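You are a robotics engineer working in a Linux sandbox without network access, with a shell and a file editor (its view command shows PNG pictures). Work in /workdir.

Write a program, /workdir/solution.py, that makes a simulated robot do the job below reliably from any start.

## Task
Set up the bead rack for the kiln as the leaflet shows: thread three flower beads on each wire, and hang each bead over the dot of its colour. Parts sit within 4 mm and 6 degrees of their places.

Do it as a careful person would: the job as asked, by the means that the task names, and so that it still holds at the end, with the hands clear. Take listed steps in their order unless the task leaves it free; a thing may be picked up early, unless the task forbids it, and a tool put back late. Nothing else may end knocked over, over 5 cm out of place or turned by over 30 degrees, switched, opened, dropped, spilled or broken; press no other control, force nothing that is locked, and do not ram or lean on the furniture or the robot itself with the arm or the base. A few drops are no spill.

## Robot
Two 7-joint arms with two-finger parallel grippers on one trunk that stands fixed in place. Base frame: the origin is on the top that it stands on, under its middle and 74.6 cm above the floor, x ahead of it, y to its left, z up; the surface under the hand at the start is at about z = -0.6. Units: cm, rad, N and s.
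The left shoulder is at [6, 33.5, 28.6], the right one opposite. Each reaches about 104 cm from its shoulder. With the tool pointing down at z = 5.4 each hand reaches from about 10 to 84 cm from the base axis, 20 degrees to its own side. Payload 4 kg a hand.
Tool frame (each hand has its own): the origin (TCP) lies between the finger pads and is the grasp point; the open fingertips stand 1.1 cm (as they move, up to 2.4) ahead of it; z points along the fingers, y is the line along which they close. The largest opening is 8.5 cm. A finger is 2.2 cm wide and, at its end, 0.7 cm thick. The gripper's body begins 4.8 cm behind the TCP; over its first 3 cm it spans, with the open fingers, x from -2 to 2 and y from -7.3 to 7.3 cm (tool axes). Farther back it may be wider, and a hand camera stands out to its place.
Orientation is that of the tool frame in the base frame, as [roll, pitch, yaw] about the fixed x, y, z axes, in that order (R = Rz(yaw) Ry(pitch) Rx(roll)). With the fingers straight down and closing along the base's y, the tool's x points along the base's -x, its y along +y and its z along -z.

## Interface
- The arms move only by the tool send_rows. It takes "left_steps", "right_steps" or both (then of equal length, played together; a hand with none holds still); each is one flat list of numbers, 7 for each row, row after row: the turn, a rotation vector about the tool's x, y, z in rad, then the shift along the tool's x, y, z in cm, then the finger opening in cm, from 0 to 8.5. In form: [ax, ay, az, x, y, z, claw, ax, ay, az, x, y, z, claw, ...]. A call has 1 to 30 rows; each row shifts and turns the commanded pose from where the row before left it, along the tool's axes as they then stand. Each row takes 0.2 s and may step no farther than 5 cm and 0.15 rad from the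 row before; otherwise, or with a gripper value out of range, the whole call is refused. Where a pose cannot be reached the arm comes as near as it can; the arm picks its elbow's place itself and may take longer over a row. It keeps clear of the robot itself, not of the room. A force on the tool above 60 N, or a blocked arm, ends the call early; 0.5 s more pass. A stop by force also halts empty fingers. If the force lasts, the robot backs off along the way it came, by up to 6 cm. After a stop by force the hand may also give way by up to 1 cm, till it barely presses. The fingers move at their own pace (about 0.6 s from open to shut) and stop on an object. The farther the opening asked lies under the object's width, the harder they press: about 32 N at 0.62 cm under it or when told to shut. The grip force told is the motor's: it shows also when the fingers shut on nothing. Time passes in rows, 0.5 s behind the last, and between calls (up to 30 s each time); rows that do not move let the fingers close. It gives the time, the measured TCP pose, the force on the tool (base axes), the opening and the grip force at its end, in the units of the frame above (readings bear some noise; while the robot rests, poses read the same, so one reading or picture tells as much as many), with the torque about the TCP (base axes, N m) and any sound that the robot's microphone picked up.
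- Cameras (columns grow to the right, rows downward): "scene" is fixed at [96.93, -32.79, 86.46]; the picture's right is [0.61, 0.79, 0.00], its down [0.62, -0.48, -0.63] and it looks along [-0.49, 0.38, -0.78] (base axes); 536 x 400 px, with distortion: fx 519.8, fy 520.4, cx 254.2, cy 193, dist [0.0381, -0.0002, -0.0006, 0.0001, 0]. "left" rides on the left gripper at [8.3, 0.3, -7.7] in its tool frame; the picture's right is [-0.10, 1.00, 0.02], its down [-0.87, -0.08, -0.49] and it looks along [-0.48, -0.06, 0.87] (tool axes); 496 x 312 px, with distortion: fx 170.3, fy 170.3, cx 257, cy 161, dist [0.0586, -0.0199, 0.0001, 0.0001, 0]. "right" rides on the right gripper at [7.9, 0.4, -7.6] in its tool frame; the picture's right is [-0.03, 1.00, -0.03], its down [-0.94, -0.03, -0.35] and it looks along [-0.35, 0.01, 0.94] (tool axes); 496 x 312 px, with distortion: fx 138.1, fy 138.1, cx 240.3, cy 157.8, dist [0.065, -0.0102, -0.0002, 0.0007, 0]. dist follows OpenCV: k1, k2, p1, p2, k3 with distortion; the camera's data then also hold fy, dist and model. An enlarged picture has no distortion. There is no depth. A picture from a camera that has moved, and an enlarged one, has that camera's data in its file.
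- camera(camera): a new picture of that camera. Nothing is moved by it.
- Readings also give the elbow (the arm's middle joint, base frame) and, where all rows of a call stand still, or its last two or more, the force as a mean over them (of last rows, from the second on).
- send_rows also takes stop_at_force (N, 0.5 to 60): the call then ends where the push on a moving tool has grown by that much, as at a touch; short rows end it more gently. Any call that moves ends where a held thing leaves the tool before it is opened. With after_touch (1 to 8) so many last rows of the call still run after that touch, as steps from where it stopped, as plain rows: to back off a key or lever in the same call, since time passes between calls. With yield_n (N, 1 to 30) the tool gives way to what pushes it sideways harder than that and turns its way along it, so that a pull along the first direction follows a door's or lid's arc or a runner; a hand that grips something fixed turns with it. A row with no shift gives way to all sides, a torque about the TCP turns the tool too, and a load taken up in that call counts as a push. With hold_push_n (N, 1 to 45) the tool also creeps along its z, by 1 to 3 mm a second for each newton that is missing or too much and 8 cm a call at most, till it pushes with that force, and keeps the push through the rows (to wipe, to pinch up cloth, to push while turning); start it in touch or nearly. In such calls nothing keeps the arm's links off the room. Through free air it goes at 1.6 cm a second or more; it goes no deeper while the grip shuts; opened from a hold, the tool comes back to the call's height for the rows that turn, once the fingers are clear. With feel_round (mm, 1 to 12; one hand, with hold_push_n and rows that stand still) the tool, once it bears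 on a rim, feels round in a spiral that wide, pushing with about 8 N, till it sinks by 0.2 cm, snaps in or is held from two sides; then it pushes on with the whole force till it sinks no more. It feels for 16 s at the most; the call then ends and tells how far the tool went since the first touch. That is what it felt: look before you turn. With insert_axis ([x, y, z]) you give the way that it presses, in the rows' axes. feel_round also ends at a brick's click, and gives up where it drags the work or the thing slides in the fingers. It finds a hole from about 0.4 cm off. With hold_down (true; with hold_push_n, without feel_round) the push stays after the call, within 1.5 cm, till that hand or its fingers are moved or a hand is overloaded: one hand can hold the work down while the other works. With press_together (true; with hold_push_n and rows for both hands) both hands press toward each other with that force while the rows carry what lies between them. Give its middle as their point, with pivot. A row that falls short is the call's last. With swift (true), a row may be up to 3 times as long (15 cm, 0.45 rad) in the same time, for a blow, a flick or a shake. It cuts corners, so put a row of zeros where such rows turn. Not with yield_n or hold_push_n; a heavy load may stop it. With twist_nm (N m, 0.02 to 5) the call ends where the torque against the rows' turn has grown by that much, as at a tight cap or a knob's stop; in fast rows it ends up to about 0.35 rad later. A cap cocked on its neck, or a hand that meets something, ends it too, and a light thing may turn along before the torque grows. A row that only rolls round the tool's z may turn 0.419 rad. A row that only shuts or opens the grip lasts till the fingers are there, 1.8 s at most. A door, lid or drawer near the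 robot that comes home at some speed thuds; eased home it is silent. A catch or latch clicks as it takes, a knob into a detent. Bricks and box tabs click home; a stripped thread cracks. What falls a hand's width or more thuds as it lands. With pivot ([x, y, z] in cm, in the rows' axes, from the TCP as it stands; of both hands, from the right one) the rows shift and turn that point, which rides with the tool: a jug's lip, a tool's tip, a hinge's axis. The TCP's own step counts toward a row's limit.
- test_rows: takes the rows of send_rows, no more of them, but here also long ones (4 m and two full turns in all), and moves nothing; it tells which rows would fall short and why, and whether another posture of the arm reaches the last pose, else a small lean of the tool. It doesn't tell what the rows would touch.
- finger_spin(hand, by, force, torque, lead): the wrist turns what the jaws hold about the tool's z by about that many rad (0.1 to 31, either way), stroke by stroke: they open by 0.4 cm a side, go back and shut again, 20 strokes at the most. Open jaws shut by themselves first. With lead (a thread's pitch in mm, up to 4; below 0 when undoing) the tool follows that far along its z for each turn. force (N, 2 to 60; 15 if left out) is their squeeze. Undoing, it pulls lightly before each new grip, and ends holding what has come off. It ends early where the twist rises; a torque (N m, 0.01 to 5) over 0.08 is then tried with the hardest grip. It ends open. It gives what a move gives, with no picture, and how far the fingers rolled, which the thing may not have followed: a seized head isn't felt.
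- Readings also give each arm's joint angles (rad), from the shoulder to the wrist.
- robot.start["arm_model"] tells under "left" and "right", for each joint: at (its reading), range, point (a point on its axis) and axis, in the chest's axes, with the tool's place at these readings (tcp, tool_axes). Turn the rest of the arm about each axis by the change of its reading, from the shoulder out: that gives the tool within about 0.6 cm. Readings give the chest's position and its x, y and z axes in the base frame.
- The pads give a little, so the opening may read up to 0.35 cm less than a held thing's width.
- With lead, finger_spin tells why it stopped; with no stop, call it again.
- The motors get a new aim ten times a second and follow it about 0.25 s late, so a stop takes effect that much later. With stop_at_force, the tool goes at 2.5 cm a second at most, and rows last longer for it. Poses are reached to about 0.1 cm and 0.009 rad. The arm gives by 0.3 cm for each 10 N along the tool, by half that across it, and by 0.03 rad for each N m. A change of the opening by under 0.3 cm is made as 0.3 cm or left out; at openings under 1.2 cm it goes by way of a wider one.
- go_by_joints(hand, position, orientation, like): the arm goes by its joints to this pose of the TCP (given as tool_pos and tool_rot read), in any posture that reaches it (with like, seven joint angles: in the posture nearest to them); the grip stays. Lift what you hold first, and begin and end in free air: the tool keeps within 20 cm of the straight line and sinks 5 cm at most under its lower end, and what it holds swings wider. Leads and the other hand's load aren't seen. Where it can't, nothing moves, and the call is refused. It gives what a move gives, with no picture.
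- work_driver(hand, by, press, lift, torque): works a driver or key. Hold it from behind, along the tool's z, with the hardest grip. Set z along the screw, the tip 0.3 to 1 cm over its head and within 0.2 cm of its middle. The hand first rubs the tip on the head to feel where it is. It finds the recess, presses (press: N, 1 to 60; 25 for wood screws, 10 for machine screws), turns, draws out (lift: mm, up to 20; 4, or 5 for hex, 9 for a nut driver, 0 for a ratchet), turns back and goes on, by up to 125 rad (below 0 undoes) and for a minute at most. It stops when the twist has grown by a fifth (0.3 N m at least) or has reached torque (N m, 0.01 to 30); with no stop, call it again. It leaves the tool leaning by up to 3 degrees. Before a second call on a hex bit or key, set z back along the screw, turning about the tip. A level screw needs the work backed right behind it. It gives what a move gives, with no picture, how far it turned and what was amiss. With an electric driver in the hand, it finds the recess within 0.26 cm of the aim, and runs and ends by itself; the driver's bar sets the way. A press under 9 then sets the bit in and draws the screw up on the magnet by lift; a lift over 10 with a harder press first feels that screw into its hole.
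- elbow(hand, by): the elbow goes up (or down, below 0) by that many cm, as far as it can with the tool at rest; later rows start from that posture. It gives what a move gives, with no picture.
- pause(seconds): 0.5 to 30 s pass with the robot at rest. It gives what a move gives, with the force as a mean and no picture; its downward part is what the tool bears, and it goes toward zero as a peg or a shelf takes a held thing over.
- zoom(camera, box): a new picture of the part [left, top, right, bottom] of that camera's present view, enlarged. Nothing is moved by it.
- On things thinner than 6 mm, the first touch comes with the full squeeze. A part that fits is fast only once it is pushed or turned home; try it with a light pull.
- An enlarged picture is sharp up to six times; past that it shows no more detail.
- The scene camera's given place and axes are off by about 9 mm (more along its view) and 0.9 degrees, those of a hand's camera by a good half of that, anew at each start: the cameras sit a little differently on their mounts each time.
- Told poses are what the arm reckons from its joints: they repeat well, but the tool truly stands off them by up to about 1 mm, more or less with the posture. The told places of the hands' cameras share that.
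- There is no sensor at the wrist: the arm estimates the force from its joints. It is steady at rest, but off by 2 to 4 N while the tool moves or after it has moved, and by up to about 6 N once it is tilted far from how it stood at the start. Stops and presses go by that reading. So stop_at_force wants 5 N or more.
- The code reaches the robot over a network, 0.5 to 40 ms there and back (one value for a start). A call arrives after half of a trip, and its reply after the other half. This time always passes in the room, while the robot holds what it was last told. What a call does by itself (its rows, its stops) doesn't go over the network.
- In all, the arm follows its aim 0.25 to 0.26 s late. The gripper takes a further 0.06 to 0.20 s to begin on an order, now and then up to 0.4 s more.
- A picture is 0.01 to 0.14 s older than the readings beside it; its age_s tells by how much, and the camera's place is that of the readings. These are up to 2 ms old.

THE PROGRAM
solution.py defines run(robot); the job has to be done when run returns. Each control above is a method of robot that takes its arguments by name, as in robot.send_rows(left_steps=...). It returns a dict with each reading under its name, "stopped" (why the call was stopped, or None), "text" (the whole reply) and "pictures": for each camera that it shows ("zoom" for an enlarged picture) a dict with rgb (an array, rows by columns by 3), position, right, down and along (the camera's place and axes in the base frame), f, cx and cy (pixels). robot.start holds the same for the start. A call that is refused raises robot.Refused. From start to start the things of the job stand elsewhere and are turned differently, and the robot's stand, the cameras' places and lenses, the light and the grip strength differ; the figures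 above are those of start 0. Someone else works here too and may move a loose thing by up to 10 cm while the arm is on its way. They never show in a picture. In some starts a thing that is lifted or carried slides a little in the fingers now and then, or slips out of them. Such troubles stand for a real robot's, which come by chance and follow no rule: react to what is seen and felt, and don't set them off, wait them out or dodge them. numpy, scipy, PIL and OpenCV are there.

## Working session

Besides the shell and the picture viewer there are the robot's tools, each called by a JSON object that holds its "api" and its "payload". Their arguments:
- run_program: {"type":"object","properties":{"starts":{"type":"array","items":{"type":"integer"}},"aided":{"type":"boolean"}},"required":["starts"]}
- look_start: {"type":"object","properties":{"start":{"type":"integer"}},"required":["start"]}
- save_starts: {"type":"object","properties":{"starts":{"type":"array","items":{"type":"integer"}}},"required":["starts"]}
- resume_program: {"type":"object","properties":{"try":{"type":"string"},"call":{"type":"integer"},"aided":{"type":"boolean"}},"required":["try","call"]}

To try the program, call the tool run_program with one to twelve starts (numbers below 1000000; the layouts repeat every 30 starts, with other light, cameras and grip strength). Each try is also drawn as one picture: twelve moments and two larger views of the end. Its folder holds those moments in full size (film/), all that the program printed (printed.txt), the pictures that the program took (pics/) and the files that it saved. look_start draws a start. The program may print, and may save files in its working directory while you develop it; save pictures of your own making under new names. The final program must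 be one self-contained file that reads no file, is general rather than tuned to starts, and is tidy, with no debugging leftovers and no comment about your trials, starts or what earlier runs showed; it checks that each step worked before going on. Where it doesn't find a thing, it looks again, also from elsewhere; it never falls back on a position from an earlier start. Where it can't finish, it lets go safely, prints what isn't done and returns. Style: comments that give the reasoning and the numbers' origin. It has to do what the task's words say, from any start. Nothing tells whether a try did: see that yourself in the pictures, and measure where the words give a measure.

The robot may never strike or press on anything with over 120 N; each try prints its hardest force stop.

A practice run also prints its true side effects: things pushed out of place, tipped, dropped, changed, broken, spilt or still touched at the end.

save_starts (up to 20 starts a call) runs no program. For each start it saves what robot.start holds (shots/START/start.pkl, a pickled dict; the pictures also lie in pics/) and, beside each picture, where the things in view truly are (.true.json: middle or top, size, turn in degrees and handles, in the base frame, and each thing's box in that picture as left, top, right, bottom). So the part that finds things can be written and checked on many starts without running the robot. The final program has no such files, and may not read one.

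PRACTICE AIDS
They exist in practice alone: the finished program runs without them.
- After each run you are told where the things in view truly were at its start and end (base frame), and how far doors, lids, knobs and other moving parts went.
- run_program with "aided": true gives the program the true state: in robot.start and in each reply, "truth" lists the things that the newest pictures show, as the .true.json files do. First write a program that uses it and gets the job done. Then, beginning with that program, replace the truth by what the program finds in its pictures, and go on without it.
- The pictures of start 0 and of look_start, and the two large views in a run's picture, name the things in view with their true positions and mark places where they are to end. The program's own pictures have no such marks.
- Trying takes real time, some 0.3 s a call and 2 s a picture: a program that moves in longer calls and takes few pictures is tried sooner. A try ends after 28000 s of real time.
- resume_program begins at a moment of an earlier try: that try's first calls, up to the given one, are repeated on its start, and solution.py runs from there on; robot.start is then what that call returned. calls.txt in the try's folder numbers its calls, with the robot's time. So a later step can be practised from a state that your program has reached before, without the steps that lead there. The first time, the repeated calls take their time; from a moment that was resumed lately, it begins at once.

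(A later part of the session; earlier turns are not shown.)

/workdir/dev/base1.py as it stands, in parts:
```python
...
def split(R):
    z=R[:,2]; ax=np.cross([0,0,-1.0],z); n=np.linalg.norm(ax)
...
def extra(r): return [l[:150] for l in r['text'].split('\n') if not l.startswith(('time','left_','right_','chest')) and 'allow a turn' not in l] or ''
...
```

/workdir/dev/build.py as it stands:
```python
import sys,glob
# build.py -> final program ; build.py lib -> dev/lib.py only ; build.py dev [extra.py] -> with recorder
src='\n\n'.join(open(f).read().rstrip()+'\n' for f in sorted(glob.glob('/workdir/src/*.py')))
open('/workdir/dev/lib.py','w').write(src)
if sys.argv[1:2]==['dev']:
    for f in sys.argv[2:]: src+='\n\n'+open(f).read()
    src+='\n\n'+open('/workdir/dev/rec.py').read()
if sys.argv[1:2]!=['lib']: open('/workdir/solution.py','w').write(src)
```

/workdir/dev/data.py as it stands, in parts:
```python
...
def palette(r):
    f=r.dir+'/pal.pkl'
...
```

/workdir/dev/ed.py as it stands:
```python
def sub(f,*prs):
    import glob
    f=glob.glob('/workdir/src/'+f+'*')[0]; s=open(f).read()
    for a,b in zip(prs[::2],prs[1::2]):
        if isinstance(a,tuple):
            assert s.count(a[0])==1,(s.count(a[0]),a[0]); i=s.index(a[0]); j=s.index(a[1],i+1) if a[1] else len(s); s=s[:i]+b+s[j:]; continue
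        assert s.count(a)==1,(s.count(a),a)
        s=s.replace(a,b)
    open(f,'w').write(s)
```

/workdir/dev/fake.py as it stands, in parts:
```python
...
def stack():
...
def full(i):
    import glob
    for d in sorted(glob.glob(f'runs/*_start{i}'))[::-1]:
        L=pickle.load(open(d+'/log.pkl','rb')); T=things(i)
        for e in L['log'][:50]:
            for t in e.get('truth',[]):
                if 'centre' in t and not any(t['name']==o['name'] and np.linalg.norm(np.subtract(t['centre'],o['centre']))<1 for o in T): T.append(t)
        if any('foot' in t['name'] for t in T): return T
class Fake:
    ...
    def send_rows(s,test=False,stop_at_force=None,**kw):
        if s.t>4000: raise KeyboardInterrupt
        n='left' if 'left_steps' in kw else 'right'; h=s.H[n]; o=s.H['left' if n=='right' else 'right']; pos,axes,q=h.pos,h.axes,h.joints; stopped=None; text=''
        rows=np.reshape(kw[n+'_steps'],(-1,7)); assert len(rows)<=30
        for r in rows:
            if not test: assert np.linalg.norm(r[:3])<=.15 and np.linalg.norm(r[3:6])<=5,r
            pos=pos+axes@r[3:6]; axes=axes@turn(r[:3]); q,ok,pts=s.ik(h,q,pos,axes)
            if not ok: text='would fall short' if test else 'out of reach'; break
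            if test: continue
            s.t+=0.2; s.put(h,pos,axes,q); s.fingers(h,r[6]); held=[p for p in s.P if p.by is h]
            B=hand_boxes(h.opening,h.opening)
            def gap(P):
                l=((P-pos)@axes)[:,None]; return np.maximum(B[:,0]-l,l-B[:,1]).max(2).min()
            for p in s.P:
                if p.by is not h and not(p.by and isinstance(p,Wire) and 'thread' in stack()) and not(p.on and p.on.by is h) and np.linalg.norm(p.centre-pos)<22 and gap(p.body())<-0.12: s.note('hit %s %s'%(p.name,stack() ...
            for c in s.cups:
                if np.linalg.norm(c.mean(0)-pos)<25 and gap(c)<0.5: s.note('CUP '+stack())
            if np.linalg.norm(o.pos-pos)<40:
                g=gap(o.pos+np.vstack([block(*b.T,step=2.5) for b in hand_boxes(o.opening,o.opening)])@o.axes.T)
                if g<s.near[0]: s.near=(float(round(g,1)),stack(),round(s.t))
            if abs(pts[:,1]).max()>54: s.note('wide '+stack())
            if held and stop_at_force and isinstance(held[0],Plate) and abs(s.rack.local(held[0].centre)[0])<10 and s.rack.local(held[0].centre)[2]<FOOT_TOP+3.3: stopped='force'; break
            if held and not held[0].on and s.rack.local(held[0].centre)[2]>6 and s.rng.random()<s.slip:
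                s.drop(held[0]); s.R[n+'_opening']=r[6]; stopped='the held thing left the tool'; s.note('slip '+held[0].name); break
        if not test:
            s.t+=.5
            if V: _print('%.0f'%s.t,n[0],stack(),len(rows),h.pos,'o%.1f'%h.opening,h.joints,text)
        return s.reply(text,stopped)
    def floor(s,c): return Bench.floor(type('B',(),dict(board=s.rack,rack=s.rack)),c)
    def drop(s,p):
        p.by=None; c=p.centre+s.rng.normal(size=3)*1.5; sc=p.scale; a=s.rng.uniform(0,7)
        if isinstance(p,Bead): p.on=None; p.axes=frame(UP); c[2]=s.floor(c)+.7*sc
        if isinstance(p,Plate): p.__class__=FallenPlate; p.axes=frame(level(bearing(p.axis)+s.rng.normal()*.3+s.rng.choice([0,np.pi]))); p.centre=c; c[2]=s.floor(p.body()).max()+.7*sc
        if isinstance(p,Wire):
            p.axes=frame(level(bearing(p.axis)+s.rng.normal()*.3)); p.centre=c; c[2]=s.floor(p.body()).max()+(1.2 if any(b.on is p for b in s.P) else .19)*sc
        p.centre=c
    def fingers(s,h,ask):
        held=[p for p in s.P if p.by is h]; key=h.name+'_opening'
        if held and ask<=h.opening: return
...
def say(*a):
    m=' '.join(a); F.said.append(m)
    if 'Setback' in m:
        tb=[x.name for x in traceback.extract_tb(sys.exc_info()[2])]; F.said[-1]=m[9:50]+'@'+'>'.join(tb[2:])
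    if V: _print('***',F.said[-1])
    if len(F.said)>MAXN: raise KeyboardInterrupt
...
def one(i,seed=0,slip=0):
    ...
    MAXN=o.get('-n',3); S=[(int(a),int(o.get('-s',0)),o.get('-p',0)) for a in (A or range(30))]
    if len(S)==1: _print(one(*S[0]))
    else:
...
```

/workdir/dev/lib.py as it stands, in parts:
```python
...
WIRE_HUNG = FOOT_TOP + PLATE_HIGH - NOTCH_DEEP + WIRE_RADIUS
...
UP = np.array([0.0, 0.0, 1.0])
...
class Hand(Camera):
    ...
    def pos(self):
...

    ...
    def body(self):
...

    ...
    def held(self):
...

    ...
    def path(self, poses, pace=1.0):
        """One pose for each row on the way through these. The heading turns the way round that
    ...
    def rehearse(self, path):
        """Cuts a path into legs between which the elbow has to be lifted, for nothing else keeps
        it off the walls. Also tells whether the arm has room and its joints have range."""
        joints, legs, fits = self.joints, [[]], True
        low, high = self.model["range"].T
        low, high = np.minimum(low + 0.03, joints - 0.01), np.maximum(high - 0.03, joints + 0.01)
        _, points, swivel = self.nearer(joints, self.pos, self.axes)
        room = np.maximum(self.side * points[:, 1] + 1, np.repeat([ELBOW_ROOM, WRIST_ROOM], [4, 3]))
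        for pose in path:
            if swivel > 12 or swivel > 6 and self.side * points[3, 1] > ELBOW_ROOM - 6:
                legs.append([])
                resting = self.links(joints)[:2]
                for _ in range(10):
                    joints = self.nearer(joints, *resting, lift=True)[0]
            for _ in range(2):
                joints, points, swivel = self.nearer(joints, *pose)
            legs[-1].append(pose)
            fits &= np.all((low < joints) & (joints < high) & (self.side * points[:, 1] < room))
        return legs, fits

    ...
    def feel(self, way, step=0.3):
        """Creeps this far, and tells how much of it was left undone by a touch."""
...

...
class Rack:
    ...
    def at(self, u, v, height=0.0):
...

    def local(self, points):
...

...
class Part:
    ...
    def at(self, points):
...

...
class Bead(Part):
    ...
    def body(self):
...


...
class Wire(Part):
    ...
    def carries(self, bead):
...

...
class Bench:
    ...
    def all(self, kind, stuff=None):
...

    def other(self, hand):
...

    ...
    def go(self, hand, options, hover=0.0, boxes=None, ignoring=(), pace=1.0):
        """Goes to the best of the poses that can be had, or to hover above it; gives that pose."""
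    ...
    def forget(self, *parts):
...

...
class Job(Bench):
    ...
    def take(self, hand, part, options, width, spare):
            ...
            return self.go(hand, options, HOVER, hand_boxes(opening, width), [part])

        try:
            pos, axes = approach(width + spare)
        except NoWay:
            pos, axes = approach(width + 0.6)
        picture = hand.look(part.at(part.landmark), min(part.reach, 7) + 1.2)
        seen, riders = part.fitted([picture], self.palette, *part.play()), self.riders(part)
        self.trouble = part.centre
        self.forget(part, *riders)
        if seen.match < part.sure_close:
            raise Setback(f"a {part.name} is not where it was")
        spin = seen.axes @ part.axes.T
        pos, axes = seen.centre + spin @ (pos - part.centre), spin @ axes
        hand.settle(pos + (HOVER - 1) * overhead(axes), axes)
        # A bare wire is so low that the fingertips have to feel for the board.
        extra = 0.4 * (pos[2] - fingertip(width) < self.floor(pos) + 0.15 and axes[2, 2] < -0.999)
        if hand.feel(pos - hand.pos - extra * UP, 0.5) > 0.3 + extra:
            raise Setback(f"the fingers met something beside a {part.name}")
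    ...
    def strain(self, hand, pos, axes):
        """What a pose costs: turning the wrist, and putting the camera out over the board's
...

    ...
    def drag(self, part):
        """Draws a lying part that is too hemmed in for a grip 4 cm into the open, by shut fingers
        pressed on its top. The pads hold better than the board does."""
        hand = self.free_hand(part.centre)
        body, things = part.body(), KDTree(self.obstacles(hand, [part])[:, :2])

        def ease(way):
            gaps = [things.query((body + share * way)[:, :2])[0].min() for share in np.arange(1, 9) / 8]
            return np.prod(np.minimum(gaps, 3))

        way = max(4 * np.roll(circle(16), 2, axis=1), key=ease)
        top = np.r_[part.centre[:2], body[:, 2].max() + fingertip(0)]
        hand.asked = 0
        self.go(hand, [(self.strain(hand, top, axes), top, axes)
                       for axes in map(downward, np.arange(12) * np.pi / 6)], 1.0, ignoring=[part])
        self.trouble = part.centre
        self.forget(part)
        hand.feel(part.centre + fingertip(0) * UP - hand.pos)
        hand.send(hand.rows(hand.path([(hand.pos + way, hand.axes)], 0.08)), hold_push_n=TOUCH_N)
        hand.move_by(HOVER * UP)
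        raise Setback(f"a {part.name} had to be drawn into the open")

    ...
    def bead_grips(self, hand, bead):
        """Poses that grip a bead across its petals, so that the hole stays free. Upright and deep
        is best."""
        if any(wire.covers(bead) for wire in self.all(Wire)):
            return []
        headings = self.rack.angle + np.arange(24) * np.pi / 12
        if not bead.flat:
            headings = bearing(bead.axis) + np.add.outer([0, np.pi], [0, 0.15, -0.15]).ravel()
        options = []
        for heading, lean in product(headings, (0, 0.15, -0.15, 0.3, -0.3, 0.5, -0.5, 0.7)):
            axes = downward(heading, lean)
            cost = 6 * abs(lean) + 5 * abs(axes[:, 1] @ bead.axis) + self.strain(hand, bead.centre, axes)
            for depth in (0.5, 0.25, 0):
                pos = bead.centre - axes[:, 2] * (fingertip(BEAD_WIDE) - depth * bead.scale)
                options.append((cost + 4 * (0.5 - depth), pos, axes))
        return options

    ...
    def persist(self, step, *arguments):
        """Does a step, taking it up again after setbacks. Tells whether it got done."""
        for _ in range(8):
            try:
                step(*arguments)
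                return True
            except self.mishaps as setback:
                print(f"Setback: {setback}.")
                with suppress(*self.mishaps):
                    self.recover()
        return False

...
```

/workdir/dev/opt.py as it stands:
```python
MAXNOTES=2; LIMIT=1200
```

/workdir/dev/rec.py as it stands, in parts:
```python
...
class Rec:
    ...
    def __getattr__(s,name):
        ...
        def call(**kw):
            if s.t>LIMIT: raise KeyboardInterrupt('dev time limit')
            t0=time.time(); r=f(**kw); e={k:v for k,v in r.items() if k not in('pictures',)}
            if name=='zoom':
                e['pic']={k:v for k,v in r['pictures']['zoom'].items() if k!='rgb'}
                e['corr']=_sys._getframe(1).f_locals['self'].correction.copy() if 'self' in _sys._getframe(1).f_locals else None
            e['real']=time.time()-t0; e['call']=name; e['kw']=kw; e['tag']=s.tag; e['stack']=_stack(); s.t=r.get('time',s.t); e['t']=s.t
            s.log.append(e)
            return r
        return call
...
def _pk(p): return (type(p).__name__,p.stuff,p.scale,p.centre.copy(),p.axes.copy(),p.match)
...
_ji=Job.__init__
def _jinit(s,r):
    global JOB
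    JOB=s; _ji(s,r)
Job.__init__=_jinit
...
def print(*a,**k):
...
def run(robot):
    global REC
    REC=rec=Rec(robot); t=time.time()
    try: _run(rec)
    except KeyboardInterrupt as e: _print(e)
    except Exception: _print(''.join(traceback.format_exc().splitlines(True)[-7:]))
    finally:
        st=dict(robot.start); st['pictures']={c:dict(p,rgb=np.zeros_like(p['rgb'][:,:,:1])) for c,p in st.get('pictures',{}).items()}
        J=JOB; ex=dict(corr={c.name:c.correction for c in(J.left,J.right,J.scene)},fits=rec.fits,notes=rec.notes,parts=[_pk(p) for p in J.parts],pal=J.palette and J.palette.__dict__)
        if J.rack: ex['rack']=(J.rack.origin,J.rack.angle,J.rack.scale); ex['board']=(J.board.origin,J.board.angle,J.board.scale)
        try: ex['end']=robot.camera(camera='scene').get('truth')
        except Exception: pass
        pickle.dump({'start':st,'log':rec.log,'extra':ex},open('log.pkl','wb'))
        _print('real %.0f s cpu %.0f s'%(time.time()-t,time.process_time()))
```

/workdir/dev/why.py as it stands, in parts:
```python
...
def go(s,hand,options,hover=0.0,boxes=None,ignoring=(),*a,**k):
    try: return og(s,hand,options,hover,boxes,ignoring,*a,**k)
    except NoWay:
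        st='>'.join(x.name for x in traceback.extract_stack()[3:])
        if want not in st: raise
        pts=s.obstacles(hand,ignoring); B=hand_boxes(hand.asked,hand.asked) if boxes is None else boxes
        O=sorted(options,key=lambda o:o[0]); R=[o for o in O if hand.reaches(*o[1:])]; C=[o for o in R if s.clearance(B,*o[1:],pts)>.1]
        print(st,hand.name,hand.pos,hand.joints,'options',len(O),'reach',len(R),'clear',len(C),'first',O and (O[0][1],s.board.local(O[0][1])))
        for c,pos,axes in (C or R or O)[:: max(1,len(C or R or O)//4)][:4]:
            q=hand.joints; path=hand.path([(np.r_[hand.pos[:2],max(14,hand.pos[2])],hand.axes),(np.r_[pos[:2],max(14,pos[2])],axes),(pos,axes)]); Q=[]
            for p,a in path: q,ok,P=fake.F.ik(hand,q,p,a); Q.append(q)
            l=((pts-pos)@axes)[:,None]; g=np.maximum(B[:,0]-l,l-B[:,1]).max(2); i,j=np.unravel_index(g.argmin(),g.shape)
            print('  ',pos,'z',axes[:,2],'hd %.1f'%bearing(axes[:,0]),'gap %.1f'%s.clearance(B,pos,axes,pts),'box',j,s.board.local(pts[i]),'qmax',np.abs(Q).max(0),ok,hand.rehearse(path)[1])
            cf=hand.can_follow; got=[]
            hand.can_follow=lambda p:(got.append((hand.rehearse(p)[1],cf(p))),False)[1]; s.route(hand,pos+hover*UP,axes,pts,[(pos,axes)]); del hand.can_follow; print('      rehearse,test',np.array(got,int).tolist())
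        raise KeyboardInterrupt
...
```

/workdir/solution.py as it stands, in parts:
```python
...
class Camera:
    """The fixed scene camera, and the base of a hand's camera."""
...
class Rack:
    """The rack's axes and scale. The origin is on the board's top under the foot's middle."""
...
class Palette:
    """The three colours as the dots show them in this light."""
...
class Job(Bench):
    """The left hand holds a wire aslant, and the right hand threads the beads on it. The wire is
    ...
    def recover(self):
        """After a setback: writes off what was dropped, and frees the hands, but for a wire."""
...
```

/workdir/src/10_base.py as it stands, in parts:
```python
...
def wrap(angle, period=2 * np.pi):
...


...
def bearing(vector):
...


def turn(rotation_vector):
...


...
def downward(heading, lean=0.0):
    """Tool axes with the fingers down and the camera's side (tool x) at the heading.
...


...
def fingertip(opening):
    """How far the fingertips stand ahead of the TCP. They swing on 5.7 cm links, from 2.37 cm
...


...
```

```bash
cd /workdir && python3 - <<'EOF'
s=open('/workdir/dev/fake.py').read()
s=s.replace("            s.t+=0.2; s.put","""            if kw.get('hold_push_n'): min(s.P,key=lambda p:np.linalg.norm(p.centre+2*UP-h.pos)).centre+=pos-h.pos
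            if stop_at_force and 'drag' in stack() and any(np.linalg.norm((p.centre-pos)[:2])<1.5 and p.body()[:,2].max()>pos[2]-2.37 for p in s.P): stopped='force'; break
            s.t+=0.2; s.put""")
open('/workdir/dev/fake.py','w').write(s)
s=open('/workdir/dev/why.py').read()
s=s.replace("'qmax',np.abs(Q).max(0),ok,","'qmax',np.abs(Q).max(0),'y',P[3:,1],ok,")
open('/workdir/dev/why.py','w').write(s)
EOF
python3 dev/why.py 16 take_bead | cut -c1-250 | tail -3; python3 dev/why.py 12 lower_plate 0 0.012 | cut -c1-250; sed -i 's/^print(one/fake.MAXN=20; print(one/' dev/why.py; python3 dev/why.py 1 drag 0 0.012 | cut -c1-250 | head -3;  python3 dev/why.py 9 drag 0 0.012 | cut -c1-250 | head -3; python3 dev/why.py 11 take_wire 0 0.012 | cut -c1-250 | head -5
```

```text
   [27.23 43.73  2.24] z [ 0.27 -0.4  -0.88] hd 2.2 gap 0.4 box 3 [42. 16.  0.] qmax [0.55 0.81 0.97 2.49 1.3  1.32 0.32] y [49.58 53.71 55.96 49.35] True False
      rehearse,test [[0, 0], [0, 0], [0, 0]]
16 t=420 cpu=11 near=3.1  
persist>seat_plate>lower_plate>go right [ 42.9  -27.3    6.59] [ 0.39  0.55  0.32  2.09  2.82 -0.55 -2.59] options 2 reach 2 clear 2 first (array([ 46.19, -10.5 ,   8.17]), array([-8.  ,  0.  ,  8.17]))
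   [ 46.19 -10.5    8.17] z [-0. -0. -1.] hd -0.1 gap 2.0 box 0 [-6.6  -4.22  2.6 ] qmax [1.07 0.77 0.89 2.05 2.92 1.01 3.05] y [ -7.57  -9.32 -10.48 -10.5 ] True False
      rehearse,test [[0, 0], [0, 0], [0, 0]]
   [ 46.19 -10.5    8.17] z [-0. -0. -1.] hd 3.1 gap 2.0 box 0 [-6.6  -4.22  2.6 ] qmax [0.58 0.64 0.41 2.05 3.05 0.89 2.68] y [-19.78 -13.42 -10.48 -10.5 ] True False
      rehearse,test [[0, 0], [0, 0], [0, 0]]
12 t=76 cpu=1 near=(2.2, 'seat_plate>hand_over>grip', 46) a part slipped out of the right hand.@lower_plate>go>go>follow>send {'slip plate': 1}
persist>make_row>string_row>make_handy>drag>go right [ 44.02 -40.    31.  ] [-0.07  0.19  0.14  1.63 -0.03  1.32  0.22] options 12 reach 10 clear 0 first (array([46.95, -1.12,  5.3 ]), array([-8.69, -1.88,  5.41]))
   [46.95 -1.12  5.3 ] z [ 0.  0. -1.] hd 0.5 gap 0.0 box 5 [-8.   -2.8   8.04] qmax [0.59 0.79 0.14 1.74 0.11 1.32 0.23] y [-16.87  -6.27  -1.13  -1.12] True True
      rehearse,test [[1, 1], [1, 1], [1, 1]]
persist>make_row>string_row>make_handy>drag>go left [44.01 40.   31.  ] [-0.21  0.2  -0.03  1.63  0.01  1.32  0.18] options 12 reach 10 clear 0 first (array([54.39, 13.32,  3.79]), array([8.68, 9.15, 3.83]))
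   [54.39 13.32  3.79] z [ 0.  0. -1.] hd -0.5 gap -1.0 box 2 [7.3  7.   8.04] qmax [0.27 0.83 0.21 1.67 0.19 1.32 0.18] y [25.16 17.15 13.35 13.33] True True
      rehearse,test [[1, 1], [1, 1], [1, 1]]
persist>make_row>string_row>take_wire>take>approach>go left [ 40.28 -18.89  14.4 ] [ 1.19  0.91  0.49  1.03 -0.4   1.29 -0.18] options 882 reach 882 clear 0 first (array([44.3 ,  5.88,  5.31]), array([ 4.63, -0.35,  4.68]))
   [44.3   5.88  5.31] z [-0. -0. -1.] hd -1.6 gap 0.0 box 2 [ 4.   -3.66  7.53] qmax [1.19 0.91 0.49 1.77 0.4  1.29 1.15] y [14.44  8.6   5.89  5.87] True True
      rehearse,test [[1, 1], [1, 1], [1, 1]]
   [44.34  2.18  5.29] z [ 0.   -0.15 -0.99] hd 1.6 gap 0.0 box 5 [ 0.63 -3.66  7.53] qmax [1.22 0.91 0.95 1.8  0.99 1.29 1.51] y [4.95 6.05 6.83 4.31] True True
      rehearse,test [[1, 1], [1, 1], [1, 1]]
```

```bash
cd /workdir && python3 - <<'EOF'
import sys; sys.path.insert(0,'/workdir/dev')
from ed import sub
s=open('/workdir/dev/fake.py').read()
s=s.replace("""    def drop(s,p):
        p.by=None; c=p.centre+s.rng.normal(size=3)*1.5;""","""    def drop(s,p):
        c0=p.centre.copy(); l=s.rack.local(c0)
        if isinstance(p,Wire) and abs(l[0])<1.5 and abs(l[1])<6 and abs(wrap(l[1],5))<.7: p.by=None; p.centre=s.rack.at(l[0],l[1]-wrap(l[1],5),WIRE_HUNG); return
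        if isinstance(p,Bead) and any(isinstance(w,Wire) and w.carries(p) for w in s.P): return s.fingers(p.by,5)
        for k in range(200):
            p.centre=c0.copy(); s.drop1(p,1.5+.06*k); B=p.body()
            if np.ptp(s.floor(B))==0 and KDTree(np.vstack([q.body() for q in s.P if q is not p and q.on is not p and not q.by])[:,:2]).query(B[:,:2])[0].min()>.4 and s.rack.local(p.centre)[1]>-11: break
    def drop1(s,p,sg):
        p.by=None; c=p.centre+s.rng.normal(size=3)*sg;""")
open('/workdir/dev/fake.py','w').write(s)
sub('15','''        low, high = self.model["range"].T
''','''        low, high = self.model["range"].T.copy()
        low[5] = 0.2        # a wrist that is stretched straight may flip over
''')
sub('50',('        headings = self.rack.angle + np.arange(24)','            for depth in (0.5'),'''        headings, rolls = self.rack.angle + np.arange(24) * np.pi / 12, [0]
        if not bead.flat:
            rolls = [0, 0.15, -0.15]
            headings = bearing(bead.axis) + np.add.outer([0, np.pi], rolls).ravel()
        options = []
        for heading, roll, lean in product(headings, rolls, (0, 0.15, -0.15, 0.3, -0.3, 0.5, -0.5, 0.7)):
            axes = downward(heading, lean) @ turn([roll, 0, 0])
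            cost = (6 * (abs(lean) + abs(roll)) + 5 * abs(axes[:, 1] @ bead.axis)
                    + self.strain(hand, bead.centre, axes))
''',('        top = np.r_[part.centre[:2], body','        self.trouble = part.centre\n        self.forget(part)\n'),'''        top, options = np.r_[part.centre[:2], body[:, 2].max()], []
        for heading, lean in product(self.rack.angle + np.arange(12) * np.pi / 6, (0, 0.3, -0.3)):
            axes = downward(heading, lean)
            options.append((10 * abs(lean) + self.strain(hand, top, axes),
                            top - fingertip(0) * axes[:, 2], axes))
        hand.asked = 0
        self.go(hand, options, 1.0, ignoring=[part])
''','hand.feel(part.centre + fingertip(0) * UP - hand.pos)','hand.feel(part.centre - top - UP)','for _ in range(8):\n            try','for _ in range(10):\n            try')
EOF
python3 dev/build.py lib; sed -i "s/'>'.join(tb\[2:\])/'>'.join([x for x in tb[2:] if x not in('string_row','follow','send','approach')])/; s/m\[9:50\]/m[9:].replace('a part slipped out of the ','slip ').replace(' to where it is needed','')[:40]/" dev/fake.py; timeout 570 python3 dev/fake.py | cut -c1-400
```

```text
0 t=529 cpu=14 near=4.5 OK 
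1 t=520 cpu=11 near=3.0 OK 
2 t=603 cpu=14 near=2.8 OK 
3 t=531 cpu=12 near=3.0 OK 
4 t=527 cpu=11 near=3.2 OK multiprocessing.pool.RemoteTraceback: 
"""
Traceback (most recent call last):
  File "/workdir/dev/fake.py", line 181, in one
    F=Fake(i,seed,slip); F.said=[]; t=time.process_time()
  File "/workdir/dev/fake.py", line 27, in __init__
    T=things(i); T=full(i) or T; foot=sorted([t for t in T if 'rack' in t['name'] and 'leaf' not in t['name']],key=lambda t:t['size'][0])[0]; bd='board' in foot['name']; sc=foot['size'][0]/(84 if bd else 21)
                   ~~~~^^^
  File "/workdir/dev/fake.py", line 16, in full
    L=pickle.load(open(d+'/log.pkl','rb')); T=things(i)
                  ~~~~^^^^^^^^^^^^^^^^^^^
FileNotFoundError: [Errno 2] No such file or directory: 'runs/004_start5/log.pkl'
"""

The above exception was the direct cause of the following exception:

Traceback (most recent call last):
  File "/workdir/dev/fake.py", line 197, in <module>
    for r in [P.apply_async(one,a) for a in S]: _print(r.get(),flush=True)
                                                       ~~~~~^^
FileNotFoundError: [Errno 2] No such file or directory: 'runs/004_start5/log.pkl'
```

```bash
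cd /workdir && sed -i "s#glob.glob(f'runs/\*_start{i}'))#glob.glob(f'runs/0[1-9]*_start{i}/log.pkl'))#; s#open(d+'/log.pkl','rb')); T=things#open(d,'rb')); T=things#" dev/fake.py && sed -i "s#for e in L\['log'\]\[:50\]:#if L['start'].get('time',0)>1: continue\n        for e in L['log'][:50]:#" dev/fake.py && timeout 570 python3 dev/fake.py $(seq 5 29) | cut -c1-300 | sed 's/cpu=[0-9]* //' | paste -sd' '
```

```text
5 t=567 near=(1.3, 'make_handy>set_down>go', 429) OK {'wide search>inspect>look>go': 4} 6 t=569 near=2.8 OK  7 t=693 near=(2.4, 'make_handy>take_bead>take>approach>go', 509) OK  8 t=524 near=(2.2, 'make_handy>set_down>inspect>look>go', 400) OK  9 t=491 near=4.5 OK  10 t=579 near=4.4 OK  11 t=528 near=(1.0, 'make_handy>set_down>inspect>look>go', 402) OK  12 t=600 near=(0.4, 'make_handy>set_down>go', 266) the right hand could not reach.@make_handy>drag | OK  13 t=520 near=3.2 OK  14 t=569 near=3.3 OK  15 t=599 near=4.4 OK  16 t=595 near=(2.0, 'make_handy>set_down>inspect>look>go', 434) OK  17 t=547 near=4.3 OK  18 t=559 near=4.4 OK  19 t=561 near=(1.6, 'take_wire>take>approach>go', 433) OK  20 t=496 near=2.8 OK  21 t=499 near=3.9 OK  22 t=501 near=(0.0, 'make_handy>set_down>go', 344) OK  23 t=524 near=3.5 OK  24 t=515 near=(2.2, 'make_handy>set_down>release>move_by', 390) OK  25 t=525 near=(-0.2, 'make_handy>set_down>inspect>look>go', 256) OK  26 t=510 near=3.5 OK  27 t=516 near=4.4 OK  28 t=541 near=4.0 OK  29 t=509 near=2.5 OK {'wide make_handy>take_bead>take>approach>go': 3, 'wide make_handy>take_bead>take>settle': 1, 'wide make_handy>take_bead>take>feel': 5, 'wide make_handy>take_bead>take>grip': 1, 'wide make_handy>set_down>go': 3}
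```

```bash
cd /workdir && timeout 570 python3 dev/fake.py -p 0.008 -n 20 $(seq 0 29) | sed -E 's/slip (left|right) hand\.@[a-z_>]* \| //g; s/cpu=[0-9]* //' | cut -c1-420
```

```text
0 t=567 near=(1.3, 'seat_plate>hand_over>grip', 50) OK {'slip plate': 1, 'slip bead': 3, 'hit wire recover>move_by': 1}
1 t=590 near=3.0 OK {'slip wire': 2, 'slip bead': 2}
2 t=1927 near=3.5 a wire is nowhere to be seen.@next_wire | Not done: the far wire, the last check of the near wire, the last check of the middle wire {'slip bead': 1, 'slip wire': 1}
3 t=645 near=(1.5, 'seat_plate>hand_over>grip', 69) OK {'slip plate': 1, 'slip bead': 4, 'hit wire recover>move_by': 2, 'slip wire': 1}
4 t=542 near=3.2 OK {'slip bead': 4}
5 t=389 near=(1.4, 'seat_plate>hand_over>grip', 93) a plate had to be drawn into the open.@take_plate>drag | the left hand finds no way.@take_wire>take>go | Not done: the middle wire, the far wire, the last check of the near wire, the last check of the middle wire {'slip plate': 1, 'wide search>inspect>look>go': 4, 'slip wire': 2, 'slip bead': 2, 'hit wire recover>move_by': 1}
6 t=578 near=2.8 OK {'slip bead': 1}
7 t=957 near=(1.6, 'seat_plate>hand_over>grip', 89) OK {'slip plate': 2, 'slip bead': 5, 'slip wire': 1}
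8 t=535 near=(2.2, 'make_handy>set_down>inspect>look>go', 400) OK {'slip wire': 1}
9 t=667 near=(1.3, 'seat_plate>hand_over>take_by_faces>take>feel', 46) OK {'slip plate': 2, 'slip bead': 1, 'slip wire': 1, 'shed h1': 3, 'hit bead make_handy>set_down>feel': 6, 'hit bead make_handy>set_down>release>grip': 2, 'hit bead take_bead>take>grip': 1}
10 t=664 near=4.4 OK {'slip bead': 4}
11 t=535 near=(1.0, 'make_handy>set_down>inspect>look>go', 411) OK {'slip bead': 1}
12 t=675 near=(0.4, 'make_handy>set_down>go', 302) a bead had to be drawn into the open.@make_handy>drag | OK {'slip plate': 1, 'slip bead': 5, 'hit wire recover>move_by': 2, 'slip wire': 2}
13 t=4001 near=(1.0, 'search>sweeps>look>go', 1683) a wire is nowhere to be seen.@next_wire {'slip wire': 5, 'slip bead': 4}
14 t=3357 near=(1.3, 'take_bead>take>approach>go', 1134) a wire is nowhere to be seen.@next_wire | Not done: the far wire, the last check of the near wire, the last check of the middle wire {'slip wire': 6, 'slip bead': 4, 'wide search>sweeps>look>go': 132, 'wide search>sweeps>look>go>park': 42, 'hit bead hang_wire>feel': 5, 'hit bead hang_wire>release>grip': 1}
15 t=611 near=4.4 OK {'slip bead': 1}
16 t=615 near=(2.0, 'make_handy>set_down>inspect>look>go', 447) OK {'slip wire': 1, 'slip bead': 4}
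17 t=645 near=(1.6, 'seat_plate>hand_over>grip', 102) OK {'slip plate': 2, 'slip bead': 4}
18 t=715 near=(1.5, 'seat_plate>hand_over>take_by_faces>take>feel', 65) OK {'slip plate': 1, 'slip wire': 2, 'slip bead': 4}
19 t=558 near=(1.6, 'take_wire>take>approach>go', 433) OK {'slip bead': 1}
20 t=1259 near=(1.3, 'take_wire>shed_beads', 532) a wire is nowhere to be seen.@next_wire | Not done: the far wire, the last check of the near wire, the last check of the middle wire {'slip plate': 1, 'slip wire': 3, 'shed h1': 3}
21 t=657 near=(1.0, 'seat_plate>hand_over>grip', 70) OK {'slip plate': 1, 'slip bead': 3, 'slip wire': 1, 'hit bead hang_wire>release>grip': 1}
22 t=583 near=(0.0, 'make_handy>set_down>go', 399) OK {'slip bead': 3}
23 t=516 near=3.5 OK {'slip bead': 1}
24 t=1673 near=(2.2, 'make_handy>set_down>release>move_by', 390) a wire is nowhere to be seen.@next_wire | Not done: the far wire, the last check of the near wire, the last check of the middle wire {'slip bead': 3, 'slip wire': 1}
25 t=3248 near=(-0.2, 'make_handy>set_down>inspect>look>go', 409) a wire is nowhere to be seen.@next_wire | Not done: the far wire, the last check of the near wire, the last check of the middle wire {'slip wire': 1, 'slip bead': 1}
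26 t=519 near=3.5 OK {'slip bead': 2, 'hit wire recover>move_by': 1, 'hit wire hang_wire>go>park': 1}
27 t=544 near=(1.9, 'make_handy>set_down>inspect>look>go', 423) OK {'slip wire': 1, 'slip bead': 1}
28 t=567 near=4.0 a bead had to be drawn into the open.@make_handy>drag | OK {'slip wire': 1, 'slip bead': 1}
29 t=608 near=2.5 OK {'slip wire': 3, 'slip bead': 1, 'wide make_handy>take_bead>take>approach>go': 3, 'wide make_handy>take_bead>take>settle': 1, 'wide make_handy>take_bead>take>feel': 5, 'wide make_handy>take_bead>take>grip': 1, 'wide make_handy>set_down>go': 3}
```

```bash
cd /workdir && python3 dev/fake.py -v 25 | awk '$1>232 && $1<262' | cut -c1-170; python3 dev/why.py 12 take_bead | cut -c1-250 | head -5; cat > /tmp/t.py <<'EOF'
import sys; sys.path.insert(0,'dev')
import fake; from fake import *
for i in (2,24,25):
    fake.MAXN=2; one(i,0,.008); F=fake.F
    print([(F.rack.local(p.centre),p.axis) for p in F.P if isinstance(p,Wire)], len(fake.JOB.all(Wire)))
EOF
python3 /tmp/t.py
```

```text
234 l space_row>slide>feel 6 [39.96  2.03  9.03] o3.5 [ 0.89  0.62  0.23  1.77 -0.19  0.77  0.92] 
235 l space_row>slide>grip 1 [39.96  2.03  9.03] o2.8 [ 0.89  0.62  0.23  1.77 -0.19  0.77  0.92] 
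235 l space_row>slide>move_by 1 [39.96  2.03  9.24] o2.8 [ 0.89  0.62  0.23  1.77 -0.19  0.77  0.92] 
237 l space_row>slide>feel 3 [39.87  3.11  9.24] o2.8 [ 0.87  0.61  0.23  1.8  -0.19  0.76  0.93] 
237 l space_row>slide>move_by 1 [39.87  3.11  9.14] o2.8 [ 0.87  0.61  0.23  1.8  -0.19  0.76  0.94] 
238 l space_row>slide>grip 1 [39.87  3.11  9.14] o3.5 [ 0.87  0.61  0.23  1.8  -0.19  0.76  0.94] 
239 l space_row>slide>move_by 1 [39.87  3.11 12.64] o3.5 [ 0.89  0.55  0.24  1.76 -0.17  0.85  0.92] 
241 l space_row>measure_row>look>go 10 [35.96  3.84 13.8 ] o3.5 [ 1.15  0.5   0.53  1.87 -0.33  0.86 -0.01] 
246 l make_handy>take_bead>take>approach>go 21 [62.   14.1   6.44] o3.7 [ 0.27  0.9  -0.11  1.26  0.1   0.99  2.51] 
247 l make_handy>take_bead>take>settle 1 [62.   14.1   5.44] o3.7 [ 0.27  0.92 -0.11  1.26  0.1   0.97  2.51] 
248 l make_handy>take_bead>take>feel 6 [62.   14.1   2.94] o3.7 [ 0.27  0.95 -0.1   1.27  0.11  0.92  2.51] 
249 l make_handy>take_bead>take>grip 1 [62.   14.1   2.94] o2.8 [ 0.27  0.95 -0.1   1.27  0.11  0.92  2.51] 
252 l make_handy>set_down>go 14 [ 55.62 -17.55   5.05] o2.8 [1.06 1.25 0.23 0.63 0.3  1.29 1.46] 
254 l make_handy>set_down>feel 6 [ 55.62 -17.55   3.55] o2.8 [1.06 1.27 0.23 0.63 0.3  1.27 1.44] 
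255 l make_handy>set_down>release>grip 1 [ 55.62 -17.55   3.55] o4.0 [1.06 1.27 0.23 0.63 0.3  1.27 1.44] 
255 l make_handy>set_down>release>move_by 1 [ 55.62 -17.55   7.05] o4.0 [1.06 1.23 0.23 0.62 0.3  1.33 1.47] 
257 l make_handy>set_down>inspect>look>go 7 [ 58.88 -10.6   13.8 ] o4.0 [ 0.68  1.09 -0.02  0.59  0.02  1.47  1.84] 
260 l make_handy>set_down>inspect>look>go 10 [59.83 -7.07 13.8 ] o4.0 [ 0.68  1.03  0.15  0.71 -0.13  1.4   0.9 ] 
persist>make_row>string_row>make_handy>take_bead>take>approach>go right [ 44.01 -40.01  31.  ] [ 0.02  0.19  0.25  1.64 -0.05  1.32  0.24] options 432 reach 111 clear 3 first (array([ 31.6 , -41.3 ,   2.25]), array([-40.29, -13.28,   2.1 ]))
   [ 31.6  -41.3    2.74] z [ 0.  0. -1.] hd -0.1 gap 0.2 box 0 [-42.  -12.5   0. ] qmax [0.24 0.54 0.28 2.44 0.31 1.32 0.58] y [-38.66 -40.22 -41.31 -41.3 ] True False
      rehearse,test [[0, 0], [0, 0], [0, 0]]
   [ 31.6  -41.3    2.74] z [ 0.  0. -1.] hd -0.2 gap 0.2 box 0 [-42.  -12.5   0. ] qmax [0.23 0.54 0.3  2.44 0.33 1.32 0.45] y [-38.55 -40.19 -41.31 -41.29] True False
      rehearse,test [[0, 0], [0, 0], [0, 0]]
[(array([0.  , 0.  , 7.34]), array([ 0.77, -0.64, -0.  ])), (array([ 0.  , -5.  ,  7.34]), array([ 0.77, -0.64, -0.  ])), (array([-0.  , -5.  ,  7.19]), array([ 0.77, -0.64, -0.  ]))] 2
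[(array([17.04, 10.8 , 13.19]), array([ 0.06,  0.5 , -0.87])), (array([ 0.  , -5.  ,  7.35]), array([-0.07, -1.  ,  0.  ])), (array([-0.  ,  0.  ,  7.35]), array([-0.07, -1.  ,  0.  ]))] 2
[(array([-0.  ,  0.  ,  7.36]), array([ 0.09, -1.  ,  0.  ])), (array([-0.  , -5.  ,  7.36]), array([ 0.09, -1.  , -0.  ])), (array([-0.  , -5.  ,  7.19]), array([ 0.09, -1.  , -0.  ]))] 2
```

```bash
cd /workdir && python3 - <<'EOF'
import sys; sys.path.insert(0,'/workdir/dev')
from ed import sub
sub('15','''        low[5] = 0.2        # a wrist that is stretched straight may flip over
''','''        low[4], high[4] = -2.2, 2.2     # beyond that the wrist has flipped over, and stays so
''')
sub('40',('        parts, other = [part','        return np.vstack([self.board.place'),'''        other = self.other(hand)
        parts = [other, *(part for part in self.parts if part not in ignoring),
                 *(part for part in other.held() if not any(map(part.coincides, ignoring)))]
''')
EOF
sed -i 's/and abs(l\[0\])<1.5 and abs(l\[1\])<6/and l[2]<10 and abs(l[0])<1.5 and abs(l[1])<6/; s/>54: s.note/>56: s.note/' dev/fake.py; python3 dev/build.py lib; timeout 570 python3 dev/fake.py 12 22 25 5| cut -c1-200;  timeout 570 python3 dev/fake.py -p 0.008 -n 14 2 5 13 14 20 24 25 12 | sed -E 's/slip (left|right) hand\.@[a-z_>]* \| //g; s/cpu=[0-9]* //' | cut -c1-420
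```

```text
12 t=656 cpu=16 near=(1.7, 'make_handy>set_down>go', 287) OK 
22 t=556 cpu=11 near=(0.0, 'make_handy>set_down>go', 368) OK 
25 t=617 cpu=13 near=3.0 OK 
5 t=589 cpu=11 near=(1.5, 'make_handy>take_bead>take>approach>go', 444) OK 
2 t=816 near=(2.1, 'search>inspect>look>go', 655) OK {'slip bead': 3, 'slip wire': 1}
5 t=688 near=(1.4, 'seat_plate>hand_over>grip', 93) a plate had to be drawn into the open.@take_plate>drag | OK {'slip plate': 1, 'slip bead': 2, 'slip wire': 3}
13 t=3218 near=(1.0, 'search>sweeps>look>go', 1539) a wire is nowhere to be seen.@next_wire {'slip wire': 2, 'slip bead': 5, 'hit wire recover>move_by': 1, 'hit wire search>sweeps>look>go': 1}
14 t=872 near=3.3 OK {'slip wire': 8, 'slip bead': 4}
20 t=880 near=(1.0, 'make_handy>set_down>go', 696) OK {'slip plate': 1, 'slip wire': 3, 'slip bead': 1, 'shed h1': 2}
24 t=603 near=3.1 OK {'slip bead': 1}
25 t=864 near=(0.2, 'make_handy>take_bead>take>feel', 472) OK {'slip wire': 3, 'shed h1': 3, 'slip bead': 1}
12 t=705 near=(1.6, 'seat_plate>hand_over>grip', 44) OK {'slip plate': 1, 'slip bead': 6, 'hit wire recover>move_by': 2, 'slip wire': 1}
```

```bash
cd /workdir && python3 dev/fake.py -v 22 > /tmp/o22; awk '$1>350 && $1<374' /tmp/o22| cut -c1-170; python3 dev/fake.py -v 25 | python3 -c "
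import sys,collections
T=collections.Counter();t0=0
for l in sys.stdin:
    a=l.split()
    if len(a)>3 and a[1] in 'lr': T['>'.join(a[2].split('>')[:2])]+=float(a[0])-t0; t0=float(a[0])
print(T.most_common(9))"; python3 dev/fake.py -v -p 0.008 -n 8 13 | grep -B3 '\*\*\*' | tail -12 | cut -c1-150
```

```text
351 l space_row>slide>go 4 [47.58  1.96 11.23] o3.3 [ 0.79  0.69  0.25  1.53 -0.19  0.94  1.05] 
352 l space_row>slide>feel 5 [47.58  1.96  8.73] o3.3 [ 0.78  0.73  0.24  1.56 -0.2   0.88  1.06] 
353 l space_row>slide>grip 1 [47.58  1.96  8.73] o2.7 [ 0.78  0.73  0.24  1.56 -0.2   0.88  1.06] 
354 l space_row>slide>move_by 1 [47.58  1.96  8.94] o2.7 [ 0.78  0.73  0.24  1.55 -0.2   0.88  1.06] 
355 l space_row>slide>feel 2 [47.55  2.96  8.94] o2.7 [ 0.77  0.72  0.24  1.58 -0.2   0.87  1.08] 
355 l space_row>slide>move_by 1 [47.55  2.96  8.84] o2.7 [ 0.77  0.72  0.24  1.58 -0.2   0.87  1.08] 
356 l space_row>slide>grip 1 [47.55  2.96  8.84] o3.3 [ 0.77  0.72  0.24  1.58 -0.2   0.87  1.08] 
357 l space_row>slide>move_by 1 [47.55  2.96 12.34] o3.3 [ 0.78  0.67  0.25  1.55 -0.19  0.95  1.07] 
358 l space_row>measure_row>look>go 4 [47.36  4.16 19.8 ] o3.3 [ 0.77  0.56  0.27  1.47 -0.16  1.13  1.06] 
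361 l make_handy>take_bead>take>approach>go 14 [65.5  17.    5.77] o3.6 [ 0.53  1.01  0.59  1.16 -0.55  1.12  0.04] 
362 l make_handy>take_bead>take>settle 1 [65.5  17.    4.77] o3.6 [ 0.52  1.02  0.58  1.16 -0.55  1.1   0.04] 
364 l make_handy>take_bead>take>feel 6 [65.5  17.    2.27] o3.6 [ 0.52  1.06  0.57  1.18 -0.57  1.06  0.05] 
364 l make_handy>take_bead>take>grip 1 [65.5  17.    2.27] o2.7 [ 0.52  1.06  0.57  1.18 -0.57  1.06  0.05] 
366 l make_handy>set_down>go 7 [61.57  1.51 14.33] o2.7 [ 1.05  0.94  0.84  1.19 -0.41  1.06 -0.61] 
370 l make_handy>set_down>go 8 [ 56.65 -17.84   4.81] o2.7 [ 1.23  1.35  0.58  0.63  0.19  1.26 -1.7 ] 
371 l make_handy>set_down>feel 6 [ 56.65 -17.84   3.31] o2.7 [ 1.23  1.37  0.58  0.63  0.19  1.25 -1.71] 
372 l make_handy>set_down>release>grip 1 [ 56.65 -17.84   3.31] o3.9 [ 1.23  1.37  0.58  0.63  0.19  1.25 -1.71] 
373 l make_handy>set_down>release>move_by 1 [ 56.65 -17.84   6.81] o3.9 [ 1.23  1.32  0.58  0.63  0.2   1.28 -1.68] 
[('space_row>slide', 107.0), ('make_handy>set_down', 73.0), ('make_handy>take_bead', 70.0), ('take_bead>take', 51.0), ('search>inspect', 48.0), ('space_row>measure_row', 41.0), ('thread>feel', 32.0), ('thread>go', 31.0), ('take_wire>take', 27.0)]
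1390 r thread>feel 15 [60.71 12.71 22.4 ] o0.0 [ 0.44  0.87 -0.16  0.91 -0.37  1.12 -0.38] 
*** slip right hand.@thread>feel
--
1801 r search>sweeps>look>go 9 [ 60.79 -44.53  14.  ] o3.9 [-0.35  0.76 -0.27  1.32  0.21  1.09  0.04] 
1803 r search>sweeps>look>go>park 8 [ 44.01 -40.    31.  ] o3.9 [-0.46  0.22 -0.35  1.62  0.08  1.32  0.1 ] 
1805 l search>sweeps>look>go 9 [63.37 49.58 14.  ] o3.4 [-0.14  0.83  0.29  1.16 -0.23  1.18 -0.07] 
*** a wire is nowhere to be seen.@next_wire
--
2003 r search>sweeps>look>go 2 [ 60.79 -44.53  14.  ] o3.9 [-0.33  0.75 -0.23  1.32  0.18  1.09  0.06] 
2005 r search>sweeps>look>go>park 8 [ 44.01 -40.    31.  ] o3.9 [-0.43  0.21 -0.31  1.62  0.07  1.32  0.12] 
2007 l search>sweeps>look>go 9 [63.37 49.58 14.  ] o3.4 [-0.25  0.82  0.07  1.15 -0.05  1.17 -0.19] 
*** a wire is nowhere to be seen.@next_wire
```

```bash
cd /workdir && sed -n '94,98p' runs/017_start1/calls.txt | cut -c1-120; python3 - <<'EOF'
s=open('/workdir/dev/rec.py').read()
s=s.replace("            s.log.append(e)\n","""            J=globals().get('JOB')
            if J and J.palette and name!='test_rows': e['state']=dict(parts=[_pk(p) for p in J.parts],rack=(J.rack.origin,J.rack.angle,J.rack.scale),trouble=J.trouble,hands=[([_pk(p) for p in h.load],h.load_width,h.asked) for h in(J.left,J.right)])
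            s.log.append(e)
""")
s=s.replace("    JOB=s; _ji(s,r)","    _ji(s,r); JOB=s")
open('/workdir/dev/rec.py','w').write(s)
open('/workdir/dev/resume.py','w').write('''# resume.py RUN CALL [extra.py...] : dev build that takes up the state of that run at that call
import sys,pickle,os
P=pickle.load(open('/workdir/runs/%s/log.pkl'%sys.argv[1],'rb')); X=P['extra']; k=int(sys.argv[2])-X.get('offset',0)
S=dict({k:X[k] for k in('corr','pal','rack','board','parts')},trouble=None,hands=[]); S.update(P['log'][k-1].get('state',{}))
open('/tmp/resume_part.py','w').write("""
import pickle
OFFSET=%s
_S=pickle.loads(%r)
def _survey(s):
    up=lambda L:[globals()[p[0]](*p[1:5]) for p in L]
    s.rack,s.board=Rack(*_S['rack']),Rack(*_S['board']); s.palette=Palette.__new__(Palette); s.palette.__dict__=_S['pal']; s.parts=up(_S['parts'])
    for c in(s.left,s.right,s.scene): c.correction=_S['corr'][c.name]
    for h,(l,w,a) in zip((s.left,s.right),_S['hands']): h.load,h.load_width,h.asked=up(l),w,a
    s.trouble=s.rack.origin if _S['trouble'] is None else _S['trouble']
    if globals().get('AFTER'): AFTER(s)
    else: s.recover()
Job.survey=_survey
_ci=Camera.__init__
def _cinit(s,robot,name):
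    if name not in robot.start.setdefault('pictures',{}): robot.start['pictures'][name]=robot.camera(camera=name)['pictures'][name]
    robot.start.setdefault('arm_model',_AM); _ci(s,robot,name)
Camera.__init__=_cinit
_AM=pickle.loads(%r)
"""%(sys.argv[2],pickle.dumps(S),pickle.dumps(P['start']['arm_model'])))
os.system('cd /workdir && python3 dev/build.py dev dev/opt.py /tmp/resume_part.py '+' '.join(sys.argv[3:]))
''')
s=open('/workdir/dev/rec.py').read()
s=s.replace("ex=dict(corr=","ex=dict(offset=globals().get('OFFSET',0),corr=")
open('/workdir/dev/rec.py','w').write(s)
EOF
echo "MAXNOTES=3; LIMIT=175" > dev/opt.py; python3 dev/resume.py 017_start1 96
```

```text
94 94.1 s test_rows
95 95.2 s send_rows
96 96.1 s send_rows
97 96.8 s send_rows
98 98.2 s send_rows
```

{"api": "resume_program", "payload": {"try": "017_start1", "call": 96, "aided": true}}

```text
start 1: the program ran to its end; ended at 176 s after 103 calls; force stops 0; side effects: none; picture: runs/018_start1/film.png
truly, at the start (base frame, cm): notched end plate middle [43.7, -10.5, 3.3], turned -109.0 degrees; notched end plate middle [44.2, -17.4, 3.3], turned -90.0 degrees; bead wire middle [42.6, 32.7, 1.9], turned -92.0 degrees; flower bead middle [60.6, -28.4, 0.9], turned -142.0 degrees; flower bead middle [58.4, 44.0, 0.9], turned -85.0 degrees; flower bead middle [64.6, -5.7, 0.9], turned 153.0 degrees; bead wire middle [46.3, 32.5, 1.9], turned -92.0 degrees; flower bead middle [46.9, 45.7, 0.9], turned 6.0 degrees; flower bead middle [37.1, -21.2, 0.9], turned -19.0 degrees; flower bead middle [67.2, 13.3, -0.2], turned 70.0 degrees; bead wire middle [50.1, 32.4, 1.9], turned -92.0 degrees; flower bead middle [45.3, -35.9, -0.2], turned -76.0 degrees; flower bead middle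 [51.1, -27.3, 0.9], turned -3.0 degrees; flower bead middle [38.8, 30.3, 0.9], turned -101.0 degrees; bead rack foot middle [49.0, 7.0, 1.4], turned 88.0 degrees; bead rack leaflet middle [22.6, 2.7, 12.4], turned 89.0 degrees
truly, at the end (base frame, cm): notched end plate middle [49.4, 14.5, 4.8], turned -93.0 degrees; notched end plate middle [48.7, -0.4, 4.8], turned -92.0 degrees; bead wire middle [42.6, 32.7, 1.9], turned -92.0 degrees; flower bead middle [60.6, -28.4, 0.9], turned -142.0 degrees; flower bead middle [58.4, 44.0, 0.9], turned -85.0 degrees; flower bead middle [64.6, -5.7, 0.9], turned 153.0 degrees; bead wire middle [46.3, 32.5, 1.9], turned -92.0 degrees; flower bead middle [46.9, 45.7, 0.9], turned 6.0 degrees; flower bead middle [37.1, -21.2, 0.9], turned -19.0 degrees; flower bead middle [67.2, 13.3, -0.2], turned 70.0 degrees; bead wire middle [50.1, 32.4, 1.9], turned -92.0 degrees; flower bead middle [45.3, -35.9, -0.2], turned -76.0 degrees; flower bead middle [51.1, -27.3, 0.9], turned -3.0 degrees; flower bead middle [38.8, 30.3, 0.9], turned -101.0 degrees; bead rack foot middle [49.0, 7.0, 1.4], turned 88.0 degrees; bead rack board middle [51.3, 6.9, 0.9], turned 88.0 degrees
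dev time limit
real 91 s cpu 5 s
```

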